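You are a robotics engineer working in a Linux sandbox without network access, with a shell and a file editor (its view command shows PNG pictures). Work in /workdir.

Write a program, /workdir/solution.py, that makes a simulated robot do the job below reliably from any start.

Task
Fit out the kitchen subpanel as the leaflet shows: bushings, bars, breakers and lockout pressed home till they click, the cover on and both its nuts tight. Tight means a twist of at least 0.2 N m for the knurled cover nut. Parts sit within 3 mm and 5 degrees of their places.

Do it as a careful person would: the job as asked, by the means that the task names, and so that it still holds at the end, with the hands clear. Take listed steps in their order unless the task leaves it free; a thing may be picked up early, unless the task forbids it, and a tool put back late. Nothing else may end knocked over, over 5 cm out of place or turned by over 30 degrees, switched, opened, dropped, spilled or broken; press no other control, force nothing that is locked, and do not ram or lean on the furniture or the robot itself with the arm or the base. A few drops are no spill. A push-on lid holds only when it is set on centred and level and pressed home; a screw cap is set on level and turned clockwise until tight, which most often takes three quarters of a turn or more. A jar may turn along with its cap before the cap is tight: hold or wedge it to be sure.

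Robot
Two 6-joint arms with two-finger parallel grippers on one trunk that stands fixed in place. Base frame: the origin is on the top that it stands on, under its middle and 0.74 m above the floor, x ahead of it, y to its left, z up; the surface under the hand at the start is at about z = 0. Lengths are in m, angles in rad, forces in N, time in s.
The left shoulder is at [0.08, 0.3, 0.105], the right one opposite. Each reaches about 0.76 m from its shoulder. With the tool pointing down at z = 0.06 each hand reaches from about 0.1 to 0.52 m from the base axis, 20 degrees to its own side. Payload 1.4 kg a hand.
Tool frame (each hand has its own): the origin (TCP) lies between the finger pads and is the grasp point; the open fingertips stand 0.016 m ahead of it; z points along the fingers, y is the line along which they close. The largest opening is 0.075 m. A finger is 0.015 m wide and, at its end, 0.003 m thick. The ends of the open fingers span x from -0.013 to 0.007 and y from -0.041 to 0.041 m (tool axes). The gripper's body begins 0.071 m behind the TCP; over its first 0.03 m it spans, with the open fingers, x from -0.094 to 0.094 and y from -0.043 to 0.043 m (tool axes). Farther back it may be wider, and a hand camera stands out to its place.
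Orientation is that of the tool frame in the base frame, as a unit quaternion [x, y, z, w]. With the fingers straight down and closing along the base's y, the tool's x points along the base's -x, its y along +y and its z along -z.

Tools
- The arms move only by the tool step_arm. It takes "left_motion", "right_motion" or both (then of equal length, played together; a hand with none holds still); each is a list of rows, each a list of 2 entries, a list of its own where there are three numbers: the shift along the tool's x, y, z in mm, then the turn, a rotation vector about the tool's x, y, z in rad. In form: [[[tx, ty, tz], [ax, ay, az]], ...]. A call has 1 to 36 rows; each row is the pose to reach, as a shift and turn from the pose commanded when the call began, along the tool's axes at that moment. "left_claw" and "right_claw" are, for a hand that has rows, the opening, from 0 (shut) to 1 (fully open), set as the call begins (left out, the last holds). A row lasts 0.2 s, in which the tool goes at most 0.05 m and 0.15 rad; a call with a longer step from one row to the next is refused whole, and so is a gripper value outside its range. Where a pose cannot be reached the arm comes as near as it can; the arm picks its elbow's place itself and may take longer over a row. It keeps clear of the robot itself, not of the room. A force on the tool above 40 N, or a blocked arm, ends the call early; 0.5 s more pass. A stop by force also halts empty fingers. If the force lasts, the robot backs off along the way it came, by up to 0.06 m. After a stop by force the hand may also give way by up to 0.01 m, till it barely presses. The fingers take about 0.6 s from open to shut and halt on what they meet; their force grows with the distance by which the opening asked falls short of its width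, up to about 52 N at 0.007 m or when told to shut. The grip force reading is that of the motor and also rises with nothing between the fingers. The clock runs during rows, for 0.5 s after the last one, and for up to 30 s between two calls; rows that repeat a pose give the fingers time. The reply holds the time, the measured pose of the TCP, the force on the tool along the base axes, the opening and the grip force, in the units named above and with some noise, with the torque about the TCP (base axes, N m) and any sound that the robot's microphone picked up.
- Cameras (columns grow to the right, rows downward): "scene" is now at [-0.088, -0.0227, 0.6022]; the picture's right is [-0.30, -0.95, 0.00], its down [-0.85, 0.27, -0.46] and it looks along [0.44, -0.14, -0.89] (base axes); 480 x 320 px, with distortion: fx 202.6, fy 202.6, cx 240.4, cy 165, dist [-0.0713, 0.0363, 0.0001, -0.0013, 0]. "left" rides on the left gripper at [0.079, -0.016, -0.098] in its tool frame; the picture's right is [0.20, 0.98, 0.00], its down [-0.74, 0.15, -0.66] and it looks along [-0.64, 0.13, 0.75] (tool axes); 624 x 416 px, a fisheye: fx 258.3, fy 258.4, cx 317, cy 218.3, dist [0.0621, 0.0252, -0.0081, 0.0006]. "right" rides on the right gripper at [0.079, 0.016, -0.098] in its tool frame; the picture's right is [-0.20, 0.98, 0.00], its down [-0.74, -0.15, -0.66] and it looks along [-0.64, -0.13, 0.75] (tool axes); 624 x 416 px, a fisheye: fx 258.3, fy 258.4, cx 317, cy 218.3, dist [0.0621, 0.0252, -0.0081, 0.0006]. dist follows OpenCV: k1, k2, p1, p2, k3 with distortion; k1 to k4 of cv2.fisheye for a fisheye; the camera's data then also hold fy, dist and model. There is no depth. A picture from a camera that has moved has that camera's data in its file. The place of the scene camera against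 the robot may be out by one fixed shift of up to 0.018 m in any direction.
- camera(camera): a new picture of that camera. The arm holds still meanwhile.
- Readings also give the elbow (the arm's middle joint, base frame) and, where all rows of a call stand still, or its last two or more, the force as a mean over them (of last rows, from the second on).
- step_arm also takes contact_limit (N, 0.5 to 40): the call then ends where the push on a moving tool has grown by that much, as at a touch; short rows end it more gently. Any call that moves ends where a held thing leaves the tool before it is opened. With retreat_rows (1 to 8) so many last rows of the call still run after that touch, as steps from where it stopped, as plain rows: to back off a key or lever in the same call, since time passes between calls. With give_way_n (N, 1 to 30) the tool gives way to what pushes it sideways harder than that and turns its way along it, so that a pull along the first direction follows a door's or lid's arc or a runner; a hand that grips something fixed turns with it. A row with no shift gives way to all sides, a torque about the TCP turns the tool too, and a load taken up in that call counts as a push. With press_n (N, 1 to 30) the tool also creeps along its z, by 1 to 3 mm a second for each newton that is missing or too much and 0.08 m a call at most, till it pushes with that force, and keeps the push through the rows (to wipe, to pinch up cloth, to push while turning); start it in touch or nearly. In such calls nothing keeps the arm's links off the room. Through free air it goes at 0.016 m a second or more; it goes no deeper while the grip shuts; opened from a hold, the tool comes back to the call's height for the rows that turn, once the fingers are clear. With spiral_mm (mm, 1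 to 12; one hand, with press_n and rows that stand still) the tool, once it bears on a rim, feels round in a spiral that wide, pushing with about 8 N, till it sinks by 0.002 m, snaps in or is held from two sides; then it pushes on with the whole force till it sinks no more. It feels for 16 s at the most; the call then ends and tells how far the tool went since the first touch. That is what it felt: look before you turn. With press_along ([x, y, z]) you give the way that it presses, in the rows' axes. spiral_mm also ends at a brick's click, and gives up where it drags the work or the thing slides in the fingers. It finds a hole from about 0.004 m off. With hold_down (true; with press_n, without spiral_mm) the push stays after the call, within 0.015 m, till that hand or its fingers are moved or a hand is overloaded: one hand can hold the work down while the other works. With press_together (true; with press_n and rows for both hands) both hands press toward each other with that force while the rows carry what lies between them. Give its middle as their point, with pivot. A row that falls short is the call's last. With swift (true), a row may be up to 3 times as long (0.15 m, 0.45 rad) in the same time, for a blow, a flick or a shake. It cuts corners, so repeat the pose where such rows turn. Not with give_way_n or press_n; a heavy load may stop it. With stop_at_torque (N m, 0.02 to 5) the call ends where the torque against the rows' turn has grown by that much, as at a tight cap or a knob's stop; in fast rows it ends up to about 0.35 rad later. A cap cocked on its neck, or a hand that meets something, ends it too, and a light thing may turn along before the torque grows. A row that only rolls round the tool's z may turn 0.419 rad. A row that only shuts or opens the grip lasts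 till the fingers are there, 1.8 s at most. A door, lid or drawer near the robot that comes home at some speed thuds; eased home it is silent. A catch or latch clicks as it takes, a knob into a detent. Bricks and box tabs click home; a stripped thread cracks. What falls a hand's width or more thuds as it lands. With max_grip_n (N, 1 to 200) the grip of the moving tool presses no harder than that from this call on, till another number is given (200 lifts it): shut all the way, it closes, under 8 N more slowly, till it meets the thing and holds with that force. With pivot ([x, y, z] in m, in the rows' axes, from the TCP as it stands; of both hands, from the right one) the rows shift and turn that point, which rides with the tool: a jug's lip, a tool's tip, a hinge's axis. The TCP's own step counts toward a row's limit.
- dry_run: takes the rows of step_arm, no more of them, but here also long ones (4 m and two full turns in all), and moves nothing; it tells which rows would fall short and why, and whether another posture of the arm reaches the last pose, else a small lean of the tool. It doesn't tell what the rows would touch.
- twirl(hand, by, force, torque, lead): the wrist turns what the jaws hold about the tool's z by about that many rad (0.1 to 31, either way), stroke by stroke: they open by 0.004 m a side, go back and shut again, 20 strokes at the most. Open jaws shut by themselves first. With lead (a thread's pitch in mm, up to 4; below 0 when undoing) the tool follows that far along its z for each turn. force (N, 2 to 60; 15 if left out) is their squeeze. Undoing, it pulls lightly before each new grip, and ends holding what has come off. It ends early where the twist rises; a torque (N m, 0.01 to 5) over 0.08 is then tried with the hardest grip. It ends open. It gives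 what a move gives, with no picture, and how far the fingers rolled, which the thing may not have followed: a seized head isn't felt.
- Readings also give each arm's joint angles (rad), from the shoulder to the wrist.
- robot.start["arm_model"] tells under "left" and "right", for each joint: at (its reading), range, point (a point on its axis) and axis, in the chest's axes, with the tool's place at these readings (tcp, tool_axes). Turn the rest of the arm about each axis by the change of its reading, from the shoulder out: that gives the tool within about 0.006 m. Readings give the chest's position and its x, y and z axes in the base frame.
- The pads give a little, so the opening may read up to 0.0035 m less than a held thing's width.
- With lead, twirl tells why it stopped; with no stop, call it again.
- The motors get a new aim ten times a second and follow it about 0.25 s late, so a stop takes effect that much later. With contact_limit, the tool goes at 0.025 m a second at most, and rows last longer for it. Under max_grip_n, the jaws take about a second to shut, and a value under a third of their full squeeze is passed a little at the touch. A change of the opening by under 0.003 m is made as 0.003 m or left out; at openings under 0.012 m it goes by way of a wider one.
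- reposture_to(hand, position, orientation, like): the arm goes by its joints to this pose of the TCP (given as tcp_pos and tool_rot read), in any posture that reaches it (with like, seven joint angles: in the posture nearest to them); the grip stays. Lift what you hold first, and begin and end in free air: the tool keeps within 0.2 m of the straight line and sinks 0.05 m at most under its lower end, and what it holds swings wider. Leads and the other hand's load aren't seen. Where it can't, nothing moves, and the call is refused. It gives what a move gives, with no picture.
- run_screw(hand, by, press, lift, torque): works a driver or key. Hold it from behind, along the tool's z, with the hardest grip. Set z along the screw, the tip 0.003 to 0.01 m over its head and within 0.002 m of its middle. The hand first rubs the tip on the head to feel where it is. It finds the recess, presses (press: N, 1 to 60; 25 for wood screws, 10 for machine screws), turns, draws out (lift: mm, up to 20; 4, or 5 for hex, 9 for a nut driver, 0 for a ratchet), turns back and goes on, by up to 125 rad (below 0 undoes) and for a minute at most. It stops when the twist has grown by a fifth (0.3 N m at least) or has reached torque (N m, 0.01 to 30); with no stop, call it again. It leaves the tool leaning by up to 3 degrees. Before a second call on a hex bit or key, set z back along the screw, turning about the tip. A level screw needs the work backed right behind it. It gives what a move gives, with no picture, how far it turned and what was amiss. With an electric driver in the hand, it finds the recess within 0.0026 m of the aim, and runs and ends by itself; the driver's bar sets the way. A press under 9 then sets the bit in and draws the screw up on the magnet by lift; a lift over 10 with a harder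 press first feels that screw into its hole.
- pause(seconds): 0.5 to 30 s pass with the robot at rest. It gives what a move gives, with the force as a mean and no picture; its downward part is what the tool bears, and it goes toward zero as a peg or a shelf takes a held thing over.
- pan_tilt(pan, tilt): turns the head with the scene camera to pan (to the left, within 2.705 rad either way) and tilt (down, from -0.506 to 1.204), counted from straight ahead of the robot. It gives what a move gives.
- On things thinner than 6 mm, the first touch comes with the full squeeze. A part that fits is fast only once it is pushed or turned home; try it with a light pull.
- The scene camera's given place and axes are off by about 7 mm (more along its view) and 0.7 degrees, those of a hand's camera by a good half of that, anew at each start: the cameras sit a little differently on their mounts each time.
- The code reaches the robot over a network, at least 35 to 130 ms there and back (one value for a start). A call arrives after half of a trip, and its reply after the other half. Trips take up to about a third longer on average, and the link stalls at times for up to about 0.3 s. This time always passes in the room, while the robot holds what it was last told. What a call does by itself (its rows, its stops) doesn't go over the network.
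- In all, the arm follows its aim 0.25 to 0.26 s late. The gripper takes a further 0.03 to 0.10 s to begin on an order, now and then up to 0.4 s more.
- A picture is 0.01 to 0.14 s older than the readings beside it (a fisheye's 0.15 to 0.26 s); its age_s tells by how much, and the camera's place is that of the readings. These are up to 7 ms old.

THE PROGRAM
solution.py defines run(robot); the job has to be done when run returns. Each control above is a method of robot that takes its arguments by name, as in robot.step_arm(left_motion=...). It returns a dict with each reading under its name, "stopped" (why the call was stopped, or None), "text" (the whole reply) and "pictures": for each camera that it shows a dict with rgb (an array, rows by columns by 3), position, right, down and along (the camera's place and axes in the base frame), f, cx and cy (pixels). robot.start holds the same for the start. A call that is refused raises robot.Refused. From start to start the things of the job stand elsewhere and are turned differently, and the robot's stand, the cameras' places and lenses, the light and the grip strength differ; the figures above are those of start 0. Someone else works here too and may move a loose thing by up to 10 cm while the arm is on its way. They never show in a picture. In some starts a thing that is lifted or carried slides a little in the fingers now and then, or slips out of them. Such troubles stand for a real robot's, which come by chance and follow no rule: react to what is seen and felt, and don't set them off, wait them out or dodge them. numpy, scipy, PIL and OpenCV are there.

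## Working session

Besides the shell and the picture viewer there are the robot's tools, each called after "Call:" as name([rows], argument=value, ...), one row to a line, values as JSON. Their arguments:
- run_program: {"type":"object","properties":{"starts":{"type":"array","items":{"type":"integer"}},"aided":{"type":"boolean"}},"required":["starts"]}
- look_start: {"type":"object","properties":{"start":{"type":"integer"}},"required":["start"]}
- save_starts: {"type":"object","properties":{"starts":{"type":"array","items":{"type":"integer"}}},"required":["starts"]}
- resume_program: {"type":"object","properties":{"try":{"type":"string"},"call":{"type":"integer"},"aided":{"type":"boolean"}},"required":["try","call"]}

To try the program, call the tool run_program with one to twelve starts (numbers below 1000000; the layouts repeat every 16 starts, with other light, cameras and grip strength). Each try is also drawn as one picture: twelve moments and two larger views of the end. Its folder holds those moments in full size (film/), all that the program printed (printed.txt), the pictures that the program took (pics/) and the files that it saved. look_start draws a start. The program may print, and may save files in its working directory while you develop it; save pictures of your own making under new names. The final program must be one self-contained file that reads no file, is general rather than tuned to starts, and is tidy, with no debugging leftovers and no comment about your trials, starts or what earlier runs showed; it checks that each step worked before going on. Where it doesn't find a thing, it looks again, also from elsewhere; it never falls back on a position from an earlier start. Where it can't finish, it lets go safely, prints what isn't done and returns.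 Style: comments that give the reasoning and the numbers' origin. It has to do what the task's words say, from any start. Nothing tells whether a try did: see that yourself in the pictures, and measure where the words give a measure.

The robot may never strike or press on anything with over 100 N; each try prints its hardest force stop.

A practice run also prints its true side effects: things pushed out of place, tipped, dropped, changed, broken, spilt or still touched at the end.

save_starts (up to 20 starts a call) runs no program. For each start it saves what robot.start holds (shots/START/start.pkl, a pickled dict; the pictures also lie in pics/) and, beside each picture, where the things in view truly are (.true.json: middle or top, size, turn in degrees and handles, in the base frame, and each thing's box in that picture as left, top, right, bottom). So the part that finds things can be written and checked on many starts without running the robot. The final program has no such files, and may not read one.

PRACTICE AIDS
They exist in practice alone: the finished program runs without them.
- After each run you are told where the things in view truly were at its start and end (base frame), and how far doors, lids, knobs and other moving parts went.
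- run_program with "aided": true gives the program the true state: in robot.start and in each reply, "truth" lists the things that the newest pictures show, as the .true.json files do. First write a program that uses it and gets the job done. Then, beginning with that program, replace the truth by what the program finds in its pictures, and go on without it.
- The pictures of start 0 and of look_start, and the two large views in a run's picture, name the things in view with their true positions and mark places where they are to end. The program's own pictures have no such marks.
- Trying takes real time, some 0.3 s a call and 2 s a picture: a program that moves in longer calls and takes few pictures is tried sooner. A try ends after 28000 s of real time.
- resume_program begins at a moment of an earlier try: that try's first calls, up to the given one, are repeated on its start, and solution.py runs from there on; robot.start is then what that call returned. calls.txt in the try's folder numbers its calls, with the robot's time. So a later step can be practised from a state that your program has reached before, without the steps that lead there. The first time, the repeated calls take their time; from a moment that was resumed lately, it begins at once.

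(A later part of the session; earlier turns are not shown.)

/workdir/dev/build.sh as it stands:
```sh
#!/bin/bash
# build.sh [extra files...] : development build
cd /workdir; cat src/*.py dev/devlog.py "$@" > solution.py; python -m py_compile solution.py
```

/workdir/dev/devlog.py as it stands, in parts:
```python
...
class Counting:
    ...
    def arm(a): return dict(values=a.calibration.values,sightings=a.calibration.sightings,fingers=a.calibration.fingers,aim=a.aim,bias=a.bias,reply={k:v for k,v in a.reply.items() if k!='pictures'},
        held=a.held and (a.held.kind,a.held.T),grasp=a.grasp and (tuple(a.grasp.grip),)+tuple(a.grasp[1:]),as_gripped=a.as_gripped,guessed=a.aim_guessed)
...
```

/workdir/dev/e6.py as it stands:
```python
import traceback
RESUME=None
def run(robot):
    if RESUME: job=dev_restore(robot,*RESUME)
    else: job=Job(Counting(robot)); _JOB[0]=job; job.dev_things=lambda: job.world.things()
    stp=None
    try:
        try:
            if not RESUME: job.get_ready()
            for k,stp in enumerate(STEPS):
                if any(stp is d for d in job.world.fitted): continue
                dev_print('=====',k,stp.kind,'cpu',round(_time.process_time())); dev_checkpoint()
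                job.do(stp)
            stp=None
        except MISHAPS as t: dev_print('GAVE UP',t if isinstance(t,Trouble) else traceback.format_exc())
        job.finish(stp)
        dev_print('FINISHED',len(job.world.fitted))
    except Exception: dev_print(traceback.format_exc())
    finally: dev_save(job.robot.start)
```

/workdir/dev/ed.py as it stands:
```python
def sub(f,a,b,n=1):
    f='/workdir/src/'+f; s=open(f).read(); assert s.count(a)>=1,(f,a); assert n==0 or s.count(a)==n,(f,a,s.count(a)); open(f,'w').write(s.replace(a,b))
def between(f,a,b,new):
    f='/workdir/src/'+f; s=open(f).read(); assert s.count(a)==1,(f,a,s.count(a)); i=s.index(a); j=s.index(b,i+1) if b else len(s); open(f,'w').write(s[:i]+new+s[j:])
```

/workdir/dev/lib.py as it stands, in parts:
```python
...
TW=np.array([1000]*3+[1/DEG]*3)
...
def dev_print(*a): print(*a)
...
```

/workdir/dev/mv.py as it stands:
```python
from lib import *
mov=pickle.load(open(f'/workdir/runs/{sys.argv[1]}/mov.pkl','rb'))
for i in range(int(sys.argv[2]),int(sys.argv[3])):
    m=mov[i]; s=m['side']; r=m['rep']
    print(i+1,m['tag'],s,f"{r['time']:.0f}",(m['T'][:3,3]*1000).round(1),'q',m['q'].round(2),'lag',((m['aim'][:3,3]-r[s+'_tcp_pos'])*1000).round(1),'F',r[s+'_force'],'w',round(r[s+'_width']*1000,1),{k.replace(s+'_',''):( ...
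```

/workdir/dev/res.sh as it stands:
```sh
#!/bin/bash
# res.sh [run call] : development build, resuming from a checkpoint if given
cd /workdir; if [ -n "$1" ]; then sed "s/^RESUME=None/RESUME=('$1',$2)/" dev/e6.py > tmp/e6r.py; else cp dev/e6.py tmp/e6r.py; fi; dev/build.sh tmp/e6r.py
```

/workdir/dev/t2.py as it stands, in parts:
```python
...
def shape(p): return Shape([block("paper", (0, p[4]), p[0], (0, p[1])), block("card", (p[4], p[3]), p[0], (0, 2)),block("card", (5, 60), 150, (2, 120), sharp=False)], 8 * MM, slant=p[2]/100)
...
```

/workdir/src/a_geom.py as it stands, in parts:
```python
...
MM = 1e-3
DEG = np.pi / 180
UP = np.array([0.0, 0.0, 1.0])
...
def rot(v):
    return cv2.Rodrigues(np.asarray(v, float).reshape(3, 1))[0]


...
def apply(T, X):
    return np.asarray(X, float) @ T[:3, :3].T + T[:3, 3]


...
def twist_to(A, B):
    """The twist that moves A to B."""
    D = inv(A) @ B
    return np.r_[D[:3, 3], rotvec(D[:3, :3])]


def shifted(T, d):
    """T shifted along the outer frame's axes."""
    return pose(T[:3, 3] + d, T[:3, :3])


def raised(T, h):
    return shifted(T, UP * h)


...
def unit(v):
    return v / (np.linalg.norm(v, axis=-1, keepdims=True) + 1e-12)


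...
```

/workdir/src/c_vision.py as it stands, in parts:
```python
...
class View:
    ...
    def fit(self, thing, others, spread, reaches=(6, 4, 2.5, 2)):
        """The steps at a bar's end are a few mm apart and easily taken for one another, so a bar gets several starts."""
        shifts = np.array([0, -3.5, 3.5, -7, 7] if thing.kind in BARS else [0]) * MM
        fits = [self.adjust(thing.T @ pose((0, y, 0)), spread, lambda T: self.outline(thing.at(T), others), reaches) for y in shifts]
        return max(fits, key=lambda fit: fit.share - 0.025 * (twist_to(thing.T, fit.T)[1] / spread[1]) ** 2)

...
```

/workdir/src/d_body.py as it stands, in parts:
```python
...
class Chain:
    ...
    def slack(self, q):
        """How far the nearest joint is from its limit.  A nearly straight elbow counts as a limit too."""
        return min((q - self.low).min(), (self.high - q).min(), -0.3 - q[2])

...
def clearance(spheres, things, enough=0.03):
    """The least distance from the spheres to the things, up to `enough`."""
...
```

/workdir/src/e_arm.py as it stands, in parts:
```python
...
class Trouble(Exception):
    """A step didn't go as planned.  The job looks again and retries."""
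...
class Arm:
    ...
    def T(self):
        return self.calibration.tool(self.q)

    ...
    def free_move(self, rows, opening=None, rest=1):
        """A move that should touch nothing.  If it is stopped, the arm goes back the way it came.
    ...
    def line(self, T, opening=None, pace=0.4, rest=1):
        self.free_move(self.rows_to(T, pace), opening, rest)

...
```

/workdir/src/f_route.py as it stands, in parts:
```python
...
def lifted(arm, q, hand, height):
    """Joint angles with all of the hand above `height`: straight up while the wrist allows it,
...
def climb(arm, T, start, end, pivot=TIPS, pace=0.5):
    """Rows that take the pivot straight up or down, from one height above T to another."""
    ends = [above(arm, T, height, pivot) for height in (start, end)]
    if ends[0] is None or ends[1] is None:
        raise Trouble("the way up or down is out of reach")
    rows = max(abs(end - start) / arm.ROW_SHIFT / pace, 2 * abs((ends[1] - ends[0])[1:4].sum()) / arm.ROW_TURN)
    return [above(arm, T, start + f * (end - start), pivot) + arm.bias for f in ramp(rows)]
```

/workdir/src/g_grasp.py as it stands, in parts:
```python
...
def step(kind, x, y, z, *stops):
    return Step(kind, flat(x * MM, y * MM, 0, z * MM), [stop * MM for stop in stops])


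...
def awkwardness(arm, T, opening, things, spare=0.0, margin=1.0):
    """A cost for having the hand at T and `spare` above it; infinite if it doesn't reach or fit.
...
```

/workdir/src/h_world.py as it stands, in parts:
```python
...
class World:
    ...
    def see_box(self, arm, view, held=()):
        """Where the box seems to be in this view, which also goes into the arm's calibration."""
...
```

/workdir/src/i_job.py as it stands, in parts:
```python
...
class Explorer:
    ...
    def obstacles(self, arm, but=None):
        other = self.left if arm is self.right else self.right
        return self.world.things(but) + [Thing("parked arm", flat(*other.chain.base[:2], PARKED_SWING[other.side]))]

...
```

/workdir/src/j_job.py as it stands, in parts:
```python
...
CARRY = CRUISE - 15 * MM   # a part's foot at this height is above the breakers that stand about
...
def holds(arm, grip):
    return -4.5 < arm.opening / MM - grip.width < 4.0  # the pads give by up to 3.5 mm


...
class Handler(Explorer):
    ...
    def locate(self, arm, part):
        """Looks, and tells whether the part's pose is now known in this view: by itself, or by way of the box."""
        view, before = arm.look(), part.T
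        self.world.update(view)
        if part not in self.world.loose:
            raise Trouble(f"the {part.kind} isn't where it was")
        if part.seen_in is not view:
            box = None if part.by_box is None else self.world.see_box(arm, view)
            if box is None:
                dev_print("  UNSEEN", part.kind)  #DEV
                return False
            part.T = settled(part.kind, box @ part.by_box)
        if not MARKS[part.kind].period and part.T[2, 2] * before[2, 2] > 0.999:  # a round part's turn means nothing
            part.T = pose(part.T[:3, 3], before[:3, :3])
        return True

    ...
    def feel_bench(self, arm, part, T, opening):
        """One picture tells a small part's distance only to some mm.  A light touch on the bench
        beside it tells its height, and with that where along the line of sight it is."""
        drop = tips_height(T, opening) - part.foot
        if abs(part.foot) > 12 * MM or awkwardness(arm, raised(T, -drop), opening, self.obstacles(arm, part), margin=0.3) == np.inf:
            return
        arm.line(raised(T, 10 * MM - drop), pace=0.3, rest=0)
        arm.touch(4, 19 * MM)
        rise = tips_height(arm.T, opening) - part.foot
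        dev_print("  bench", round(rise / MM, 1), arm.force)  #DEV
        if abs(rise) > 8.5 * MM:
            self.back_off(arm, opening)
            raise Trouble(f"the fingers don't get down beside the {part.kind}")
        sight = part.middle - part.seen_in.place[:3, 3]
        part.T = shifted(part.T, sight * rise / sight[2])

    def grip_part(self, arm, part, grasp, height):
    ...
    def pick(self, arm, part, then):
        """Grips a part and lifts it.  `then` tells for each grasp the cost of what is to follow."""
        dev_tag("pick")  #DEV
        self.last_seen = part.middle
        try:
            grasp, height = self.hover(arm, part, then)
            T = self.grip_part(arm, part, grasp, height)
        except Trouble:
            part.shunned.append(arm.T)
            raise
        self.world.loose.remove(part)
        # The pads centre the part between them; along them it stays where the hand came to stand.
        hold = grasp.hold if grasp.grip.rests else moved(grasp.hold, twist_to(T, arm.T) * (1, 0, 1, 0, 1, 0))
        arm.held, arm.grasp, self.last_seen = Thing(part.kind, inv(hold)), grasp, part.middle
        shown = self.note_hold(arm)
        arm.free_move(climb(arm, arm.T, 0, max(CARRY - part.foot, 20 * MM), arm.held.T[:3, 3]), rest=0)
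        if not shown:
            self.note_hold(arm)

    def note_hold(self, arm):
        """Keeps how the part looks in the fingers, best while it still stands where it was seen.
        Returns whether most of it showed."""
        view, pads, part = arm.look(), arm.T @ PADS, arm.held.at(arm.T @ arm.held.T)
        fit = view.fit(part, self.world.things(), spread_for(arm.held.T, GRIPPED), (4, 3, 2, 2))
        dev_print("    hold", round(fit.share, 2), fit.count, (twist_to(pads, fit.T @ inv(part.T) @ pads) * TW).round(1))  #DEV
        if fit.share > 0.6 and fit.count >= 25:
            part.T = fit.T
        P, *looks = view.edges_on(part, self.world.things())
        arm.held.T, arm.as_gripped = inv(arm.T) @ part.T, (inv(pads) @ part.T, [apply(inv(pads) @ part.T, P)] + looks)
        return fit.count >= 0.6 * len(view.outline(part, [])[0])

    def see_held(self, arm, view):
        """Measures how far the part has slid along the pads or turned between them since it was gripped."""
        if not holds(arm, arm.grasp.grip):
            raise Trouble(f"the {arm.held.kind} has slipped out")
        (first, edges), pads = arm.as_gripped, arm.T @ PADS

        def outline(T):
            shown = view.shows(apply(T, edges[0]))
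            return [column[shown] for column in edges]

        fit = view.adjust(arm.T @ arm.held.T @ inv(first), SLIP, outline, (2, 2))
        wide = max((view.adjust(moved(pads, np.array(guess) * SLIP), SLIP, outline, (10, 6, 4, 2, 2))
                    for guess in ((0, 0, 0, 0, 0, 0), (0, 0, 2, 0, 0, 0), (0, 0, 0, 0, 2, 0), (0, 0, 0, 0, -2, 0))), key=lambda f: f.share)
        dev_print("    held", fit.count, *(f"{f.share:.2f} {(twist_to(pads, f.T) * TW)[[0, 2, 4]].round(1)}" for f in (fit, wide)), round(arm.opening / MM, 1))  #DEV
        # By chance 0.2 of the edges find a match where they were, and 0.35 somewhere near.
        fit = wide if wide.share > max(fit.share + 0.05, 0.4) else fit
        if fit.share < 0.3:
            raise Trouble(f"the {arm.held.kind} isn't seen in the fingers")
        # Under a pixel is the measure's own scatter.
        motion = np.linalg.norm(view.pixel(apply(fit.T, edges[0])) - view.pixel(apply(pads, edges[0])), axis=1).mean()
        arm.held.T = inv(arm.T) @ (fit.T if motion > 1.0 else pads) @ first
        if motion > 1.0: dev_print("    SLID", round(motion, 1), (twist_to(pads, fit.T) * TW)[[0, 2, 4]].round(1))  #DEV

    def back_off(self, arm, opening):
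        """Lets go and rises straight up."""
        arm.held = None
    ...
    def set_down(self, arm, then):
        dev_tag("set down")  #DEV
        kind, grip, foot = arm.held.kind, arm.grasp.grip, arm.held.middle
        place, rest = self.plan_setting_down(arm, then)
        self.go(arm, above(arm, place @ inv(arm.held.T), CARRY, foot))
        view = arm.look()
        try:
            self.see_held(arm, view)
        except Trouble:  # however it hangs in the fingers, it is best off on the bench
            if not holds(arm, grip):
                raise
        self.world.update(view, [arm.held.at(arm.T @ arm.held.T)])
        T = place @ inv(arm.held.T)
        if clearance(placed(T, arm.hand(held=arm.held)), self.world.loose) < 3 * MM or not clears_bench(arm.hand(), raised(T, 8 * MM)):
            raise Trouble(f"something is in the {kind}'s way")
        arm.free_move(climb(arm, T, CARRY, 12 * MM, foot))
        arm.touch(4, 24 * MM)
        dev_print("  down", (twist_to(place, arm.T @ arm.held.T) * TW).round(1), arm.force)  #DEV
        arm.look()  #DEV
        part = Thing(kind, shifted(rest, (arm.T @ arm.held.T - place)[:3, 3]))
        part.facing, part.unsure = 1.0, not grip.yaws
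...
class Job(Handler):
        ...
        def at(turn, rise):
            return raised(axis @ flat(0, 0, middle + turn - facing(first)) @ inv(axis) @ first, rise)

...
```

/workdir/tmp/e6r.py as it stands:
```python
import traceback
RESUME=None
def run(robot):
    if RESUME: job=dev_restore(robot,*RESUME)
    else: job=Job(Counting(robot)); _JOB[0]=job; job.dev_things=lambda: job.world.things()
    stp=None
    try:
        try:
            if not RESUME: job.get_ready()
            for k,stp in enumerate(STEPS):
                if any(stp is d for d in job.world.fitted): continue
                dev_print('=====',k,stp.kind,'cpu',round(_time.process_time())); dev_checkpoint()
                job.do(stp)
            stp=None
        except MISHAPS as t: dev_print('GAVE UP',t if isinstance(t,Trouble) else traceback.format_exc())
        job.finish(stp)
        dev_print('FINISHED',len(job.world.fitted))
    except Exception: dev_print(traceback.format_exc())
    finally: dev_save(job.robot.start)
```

```bash
cd /workdir/dev; cat > /tmp/p1.py <<'EOF'
from ed import *
sub('d_body.py','''        """How far the nearest joint is from its limit.  A nearly straight elbow counts as a limit too."""
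        return min((q - self.low).min(), (self.high - q).min(), -0.3 - q[2])''','''        """How far the nearest joint is from its limit.  A nearly straight elbow counts as a limit too, with twice
        the margin: there a tenth of a rad is only 5 mm of reach, and its friction reads as a large force."""
        return min((q - self.low).min(), (self.high - q).min(), -0.3 - q[2], (-0.3 - q[2]) / 2)''')
sub('j_job.py','''        sight = part.middle - part.seen_in.place[:3, 3]
        part.T = shifted(part.T, sight * rise / sight[2])
''','''        sight = unit(part.middle - part.seen_in.place[:3, 3])  # the shallower it is, the less the height tells
        part.T = shifted(part.T, np.r_[sight[:2] * rise * sight[2] / max(sight[2] ** 2, 0.5), rise])
''')
sub('j_job.py','''        shown = self.note_hold(arm)
        arm.free_move(climb(arm, arm.T, 0, max(CARRY - part.foot, 20 * MM), arm.held.T[:3, 3]), rest=0)
        if not shown:
            self.note_hold(arm)
''','''        shown = self.note_hold(arm)
        self.draw_out(arm)
        arm.free_move(climb(arm, arm.T, 0, max(CARRY - part.foot, 20 * MM), arm.held.T[:3, 3]), rest=0)
        if not shown:
            self.note_hold(arm)

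    def draw_out(self, arm):
        """The box stands on feet, and a corner of the cover may lie under it.  Then the cover is slid out before it's lifted."""
        part, things = arm.held.at(arm.T @ arm.held.T), self.obstacles(arm)
        body = np.pad(apply(raised(part.T, -part.foot), part.shape.points), ((0, 0), (0, 1)))

        def gap(shifts):
            return min(clearance(body + np.r_[shift, 0], things) for shift in shifts)

        def overhead(way):
            return gap(way + UP * h for h in (0.012, 0.03, 0.06))

        if part.kind != "cover" or overhead(0 * UP) > 5 * MM:
            return
        needed = min(4 * MM, gap([0 * UP]) - MM)
        for length, yaw in itertools.product(np.arange(0.01, 0.13, 0.01), np.arange(0, 360, 15) * DEG):
            way = length * rot(UP * yaw)[:, 0]
            if overhead(way) > 10 * MM and gap(np.linspace(0 * way, way, 12)) > needed \\
                    and awkwardness(arm, shifted(arm.T, way), arm.opening, things, 20 * MM) < np.inf:
                dev_print("  draw out", way)  #DEV
                return arm.line(shifted(arm.T, way + UP * 2 * MM), pace=0.15)
''')
between('j_job.py','''    def see_held(self, arm, view):''','''        if not holds(arm, arm.grasp.grip):''','''    def see_held(self, arm, view):
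        """Measures how far the part has slid along the pads or turned between them since it was gripped.
        Returns whether it could be made out."""
''')
sub('j_job.py','''            raise Trouble(f"the {arm.held.kind} isn't seen in the fingers")
''','''            return False
''')
sub('j_job.py','''(twist_to(pads, fit.T) * TW)[[0, 2, 4]].round(1))  #DEV

    def back_off''','''(twist_to(pads, fit.T) * TW)[[0, 2, 4]].round(1))  #DEV
        return True

    def back_off''')
sub('j_job.py','''        try:
            self.see_held(arm, view)
        except Trouble:  # however it hangs in the fingers, it is best off on the bench
            if not holds(arm, grip):
                raise
''','''        self.see_held(arm, view)  # however it hangs in the fingers, it is best off on the bench
''')
sub('j_job.py','''                self.see_held(arm, view)
                box = world.see_box(arm, view, [arm.held.at(arm.T @ arm.held.T)])
''','''                if not self.see_held(arm, view):
                    raise Trouble(f"the {step.kind} isn't seen in the fingers")
                box = world.see_box(arm, view, [arm.held.at(arm.T @ arm.held.T)])
''')
EOF
PYTHONPATH=. python /tmp/p1.py; sed -n '/^def clearance/,/^class Cal/p' ../src/d_body.py; sed -n '/^def job_for/,$p' lib.py | head -40
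```

```text
def clearance(spheres, things, enough=0.03):
    """The least distance from the spheres to the things, up to `enough`."""
    least = enough
    for thing in things:
        local = apply(inv(thing.T), spheres[:, :3])
        near = (np.abs(local - thing.shape.middle) - thing.shape.half).max(1) - spheres[:, 3] < least
        if near.any():
            least = min(least, (thing.shape.distance(local[near]) - spheres[near, 3]).min())
    return least


class Calibration:
def job_for(s):
    job=Job(FakeRobot(start(s))); w=job.world; b,l=pickle.load(open('/workdir/tmp/layouts2.pkl','rb'))[s]
    w.box,w.leaflet,w.loose=Thing('box',b),Thing('leaflet',l),truth(s); return job
def job_ckpt(run,call):
    g={}; exec(open('/workdir/dev/devlog.py').read().split('def dev_restore')[1].split('def dev_truth')[0].join(['def dev_restore','']),globals(),g)
    globals().update(_pk=pickle,_JOB=[None],Counting=lambda r,st,n: FakeRobot(st))
    return g['dev_restore'](None,run,call)
def set3(kind):
    for e in pickle.load(open('/workdir/tmp/set3.pkl','rb')):
        if e['kind']!=kind: continue
        v=View(e['pic'],e['place']); v.free=e['free']
        yield e['name'],v,Thing(kind,e['T']),[Thing(k,T,box_shape(e['fitted']) if k=='box' else None) for k,T in e['others']]
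def crop_at(v,X,half=26,sc=3):
    u=v.pixel(X[None])[0]; im=cv2.getRectSubPix(v.rgb[...,::-1].copy(),(2*half,2*half),(float(u[0]),float(u[1])))
    im=cv2.resize(im,None,fx=sc,fy=sc,interpolation=cv2.INTER_CUBIC); return np.clip((np.maximum(im,0)/255.)**0.75*270,0,255).astype(np.uint8)[::-1,::-1].copy()
```

```bash
cd /workdir/dev; ls ../tmp/*.pkl ../shots | head -30 | tr '\n' ' '; (python t9.py 0 1 2 3 4 5 6 7 > ../tmp/p1.txt & python t9.py 8 9 10 11 12 13 14 15 > ../tmp/p2.txt; wait); cat ../tmp/p1.txt ../tmp/p2.txt | cut -c1-330
```

```text
../tmp/ba.pkl ../tmp/ba2.pkl ../tmp/bars.pkl ../tmp/col.pkl ../tmp/det_a.pkl ../tmp/det_b.pkl ../tmp/dry2.pkl ../tmp/dry3.pkl ../tmp/geo.pkl ../tmp/layouts.pkl ../tmp/layouts2.pkl ../tmp/own1.pkl ../tmp/own2.pkl ../tmp/set.pkl ../tmp/tracks.pkl  ../shots: 0 1 10 11 12 13 14 15 2 3 4 5 6 0 bus bus bus1 bus1:.2/.0 neu:.1/.1 gro:L:.2/.1 mai yel blu whi:.3/.0 yel yel:.1/.0 blu cov:.3/.0 nut:L:.8/.0 nut:L:.8/.0 58
1 bus bus bus [bushing [ 0.132 -0.349] r=0.087 rake [('right', 0, np.float64(0.7), array([-0.  , -0.09]))] 31s] neu:.5/.2 gro:L:.2/.0 mai yel blu whi:.2/.0 yel yel blu cov:.4/.0 nut:L:.4/.0 nut:L:.6/.0 77
2 bus bus bus bus1:.4/.0 neu:.6/.0 gro:.5/.3 mai yel blu whi:.3/.0 yel:.1/.0 yel:.2/.0 blu cov:.3/.0 nut nut:L:.5/.0 61
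3 bus bus bus bus:.1/.0 neu:.1/.1 gro:L mai yel blu whi:.2/.0 yel yel:.1/.0 blu cov:.3/.0 nut:L:.4/.0 [nut [0.649 0.005] r=0.659 rake [('left', 0.075, np.float64(1.1), array([-0.087,  0.023]))] 12s] 56
4 bus bus bus bus1:.3/.0 neu:.4/.2 gro:L:.0/.1 mai yel blu whi:.2/.0 yel yel blu cov:.4/.0 nut:L:.6/.0 [nut [0.675 0.028] r=0.673 rake [('right', 0.075, np.float64(1.1), array([-0.087, -0.023])), ('left', 0.075, np.float64(1.1), array([-0.064,  0.064]))] 18s] 79
5 bus bus bus bus:.1/.0 neu:.0/.3 gro:L:.2/.0 mai yel blu whi:.5/.0 yel yel:.1/.0 blu cov:.3/.0 nut:L [nut [0.664 0.026] r=0.663 rake [('left', 0.05, np.float64(1.0), array([-0.064,  0.064]))] 10s] 48
6 bus bus bus bus:.1/.0 neu:.2/.1 gro:.3/.0 mai yel blu whi:.6/.0 yel:.1/.0 yel:.2/.0 blu cov nut nut:R:.6/.0 33
7 bus bus bus bus1:.1/.0 neu:.3/.0 gro:L:.3/.0 mai yel blu whi:.3/.0 yel:.1/.0 yel:.1/.0 blu cov:.3/.0 nut:L:.5/.0 nut:L:.7/.0 49
8 bus bus bus bus1:.1/.0 neu:.7/.0 gro:.7/.0 mai yel blu whi:.2/.0 yel:.1/.0 yel:.4/.0 blu cov:.3/.0 nut:R:.1/.0 nut:L:.5/.0 56
9 bus bus bus bus:R1:.6/.0 neu gro:L:.0/.1 mai yel blu whi:.1/.0 yel yel blu cov:.3/.0 nut:L:.5/.0 nut:L:.6/.0 62
10 bus bus bus bus1:.1/.0 neu:.2/.1 gro:L mai yel blu whi:.1/.0 yel yel blu cov:.4/.0 nut:L nut2 74
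11 bus bus bus bus:.2/.0 neu:.3/.0 gro:L mai yel blu whi:.1/.0 yel yel blu cov:.4/.0 nut:L:.4/.0 nut:L:.8/.0 48
12 bus bus bus bus:.1/.0 neu:.3/.0 gro:L mai yel blu whi:.5/.0 yel yel blu cov:.2/.0 nut [nut [0.677 0.02 ] r=0.678 rake [('right', 0.075, np.float64(1.1), array([-0.052,  0.03 ])), ('left', 0.075, np.float64(1.1), array([-0.064,  0.064]))] 12s] 57
13 bus bus bus bus:.1/.0 neu:L:.6/.0 gro:L mai yel blu whi:.5/.0 yel yel:.2/.0 blu cov:.3/.0 nut:L nut:L:.7/.0 43
14 bus bus bus bus1:.5/.0 neu:.6/.0 gro:L mai yel blu whi:.3/.0 yel yel blu cov:.4/.0 nut:L:.4/.0 [nut [0.619 0.015] r=0.627 rake [('right', 0.075, np.float64(1.1), array([-0.09, -0.  ])), ('left', 0.025, np.float64(0.9), array([-0.023,  0.087]))] 14s] 68
15 bus bus bus bus1:.1/.0 neu:.5/.0 gro:L mai yel blu whi:.4/.0 yel yel:.1/.0 blu cov:.4/.0 nut:L:.6/.0 [nut [ 0.443 -0.093] r=0.435 rake [('right', 0, np.float64(0.0), array([0.   , 0.035])), ('left', 0, np.float64(0.8), array([0.  , 0.06]))] 27s] 88
```

```bash
cd /workdir; dev/res.sh 028_start214 502; ls runs/028_start214/ckpt_502.pkl
```

```text
runs/028_start214/ckpt_502.pkl
```

Call:
resume_program(try="028_start214", call=502)

```text
start 214: the program ran to its end; ended at 1291 s after 288 calls; force stops 1, the hardest at 47 N; side effects: none; picture: runs/030_start214/film.png
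truly, at the start (base frame, m): subpanel cover middle [0.214, -0.046, 0.015], turned -114.0 degrees; cable bushing middle [0.225, -0.486, 0.011], turned -91.0 degrees; cable bushing middle [0.181, -0.55, 0.011], turned -91.0 degrees; cable bushing middle [0.144, -0.624, 0.011], turned -125.0 degrees; cable bushing middle [0.222, -0.72, 0.011], turned -72.0 degrees; white neutral bar middle [0.537, -0.105, 0.011], turned -87.0 degrees; green ground bar middle [0.424, 0.114, 0.011], turned -73.0 degrees; wide main breaker middle [0.425, -0.501, 0.034], turned -102.0 degrees; yellow topped breaker middle [0.327, -0.629, 0.034], turned -87.0 degrees; blue topped breaker middle [0.321, -0.517, 0.034], turned -89.0 degrees; white topped breaker middle [0.423, -0.717, 0.034], turned -101.0 degrees; yellow topped breaker middle [0.424, -0.614, 0.034], turned -97.0 degrees; yellow topped breaker middle [0.316, -0.683, 0.034], turned -91.0 degrees; blue topped breaker middle [0.332, -0.567, 0.034], turned -88.0 degrees; knurled cover nut middle [0.456, -0.164, 0.007], turned -78.0 degrees; knurled cover nut middle [0.596, -0.024, 0.007], turned -129.0 degrees
truly, at the end (base frame, m): subpanel cover middle [0.329, -0.301, 0.077], turned -90.0 degrees; white neutral bar middle [0.3, -0.248, 0.031], turned -90.0 degrees; green ground bar middle [0.3, -0.352, 0.031], turned 90.0 degrees; wide main breaker middle [0.375, -0.216, 0.054], turned -90.0 degrees; yellow topped breaker middle [0.375, -0.258, 0.054], turned -90.0 degrees; blue topped breaker middle [0.375, -0.286, 0.054], turned -90.0 degrees; white topped breaker middle [0.375, -0.314, 0.054], turned -90.0 degrees; yellow topped breaker middle [0.375, -0.37, 0.054], turned -90.0 degrees; yellow topped breaker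 middle [0.375, -0.342, 0.054], turned -90.0 degrees; blue topped breaker middle [0.375, -0.398, 0.054], turned -90.0 degrees; knurled cover nut middle [0.3, -0.181, 0.072], turned 44.0 degrees; knurled cover nut middle [0.3, -0.419, 0.072], turned 82.0 degrees; handle lockout middle [0.365, -0.216, 0.086], turned 89.0 degrees
```

```bash
cd /workdir/dev; python sum.py 030_start214 726 775 | cut -c1-190; python mv.py 030_start214 5 12 | cut -c1-200;  N=14 python sum.py 030 | cut -c1-160
```

```text
## 030_start214
[731s p1 m1] pick right cover 76 [ 1.1 0.6 0.4 -0. 0. -0. ] z 4.5 cost 0.15 lean 0.0 0.0 play 8.0 -13.1
[733s p2 m2] pick right cover 34 [ 0.1 -0.1 0. 0. 0. -0. ] z 4.5 cost 0.15 lean 0.0 0.0 play 8.0 -13.1
[737s p2 m6] at grasp [-0.2 -0. 1.2] [0.6 1.3 1.8]
[739s p2 m7] gripped 13.9 13.2 [-0.6 -0.1 0.6] [-2. -3.9 1.2]
[739s p3 m7] hold 0.85 524 [-0.2 0.4 -0.4 -1. -1.1 -0.2]
[739s p3 m7] draw out [-0.043 0.025 0. ]
[751s p4 m10] held 5157 0.72 [ 0. -0.4 -0.4] 0.72 [-0. -0.4 -0.4] 13.7
[751s p4 m10] box 0.76 280 [ 0. -0.8 0.9 0.4 0.1 0. ]
[751s p4 m10] align cover 34 [-1.6 4.2 -2. 0.4 0.6 0. ]
[755s p5 m13] held 5157 0.74 [ 0. -0.4 -0.4] 0.74 [ 0. -0.4 -0.4] 13.7
[755s p5 m13] box 0.88 267 [ 1. -1.1 1.3 0.3 -0.3 -0.1]
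[755s p5 m13] align cover 18 [-1.2 -0.2 -0.7 0.4 0.6 0.4]
[757s p5 m14] ckpt 521 aligned
[762s p5 m17] lowered (0, 0) [-1.7 -0.8 -0.7 -0.5 -0.2 0.2] [2.6 1.2 3.3]
[769s p6 m21] box 0.83 313 [-0.5 0.2 1.5 0.7 0.5 0.2]
[769s p6 m21] check 0.87 442 [-0.8 -1.2 -1.5 -0.4 -0.7 -0.1]
[769s p6 m21] DONE cover in place 1
[769s p6 m21] ===== 14 nut cpu 7
[769s p6 m21] ckpt 529
6 pick right 737 [200.4 -44.3  33.3] q [ 1.09  1.25 -1.59  0.32 -0.03  0.07] lag [ 3.7  0.4 -1.6] F [0.6, 1.3, 1.8] w 29.3 {'motion': 5} 
7 pick right 739 [200.  -44.4  32.7] q [ 1.09  1.25 -1.59  0.32 -0.03  0.07] lag [ 4.1  0.5 -1. ] F [-2.0, -3.9, 1.2] w 13.9 {'motion': 5, 'max_grip_n': 200, 'claw': 0.0} 
8 pick right 743 [158.5 -21.2  35.4] q [ 1.23  1.23 -1.55  0.3  -0.04 -0.06] lag [ 1.6  2.8 -1.3] F [0.5, -1.8, -1.5] w 13.7 {'motion': 12} 
9 pick right 745 [160.5 -18.2 102.3] q [ 1.23  1.27 -1.34  0.05 -0.04 -0.06] lag [ 1.4 -2.2  3.2] F [0.5, 1.6, -6.2] w 13.7 {'motion': 6} 
10 align right 751 [ 316.  -303.   122.7] q [ 0.18  1.6  -1.63  0.01 -0.03  1.4 ] lag [ 1.3 -2.5  1.1] F [2.2, 0.7, -1.2] w 13.7 {'motion': 27} 
11 align right 753 [ 317.2 -306.7  124.4] q [ 0.17  1.6  -1.62  0.01 -0.04  1.41] lag [ 1.2 -3.5  1.8] F [-1.2, 0.4, -4.5] w 13.7 {'motion': 2} 
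12 align right 754 [ 317.3 -307.   124.7] q [ 0.17  1.6  -1.63  0.01 -0.04  1.42] lag [ 1.3 -3.4  1.7] F [2.4, 1.0, -2.5] w 13.7 {'motion': 1} 
## 030_start214
<14 nut> [798s p9 m38] note right stopped in row 10: the held thing left the tool ['stopped in row 10: the held thing left the tool']
   [798s p9 m38] TROUBLE the nut has slipped out
   [854s p16 m69] lowered (1.9, 1.1) [ 1.7 2.1 4.8 0.1 -0.1 -0.3] [3.3 3.7 3.9]
<15 nut> [1019s p20 m131] set down at [ 0.26 -0.08 0. ] up [0. 0. 1.] 0.45 [ 1.1 1.35 -1.82 0.4 -0.74 -1.63]
   [1072s p26 m151] SLID 1.0 [0.4 0.4 0.6]
<16 lockout> [1279s p34 m247] lowered (2.2, -0.0) [ 2.1 0.2 0.9 0.5 -0.6 0.1] [-2.4 -0.3 1.2]
   [1291s p35 m253] FINISHED 17
```

```bash
cd /workdir; rm -rf src_031; cp -r src src_031; dev/res.sh
```

```text
(no output)
```

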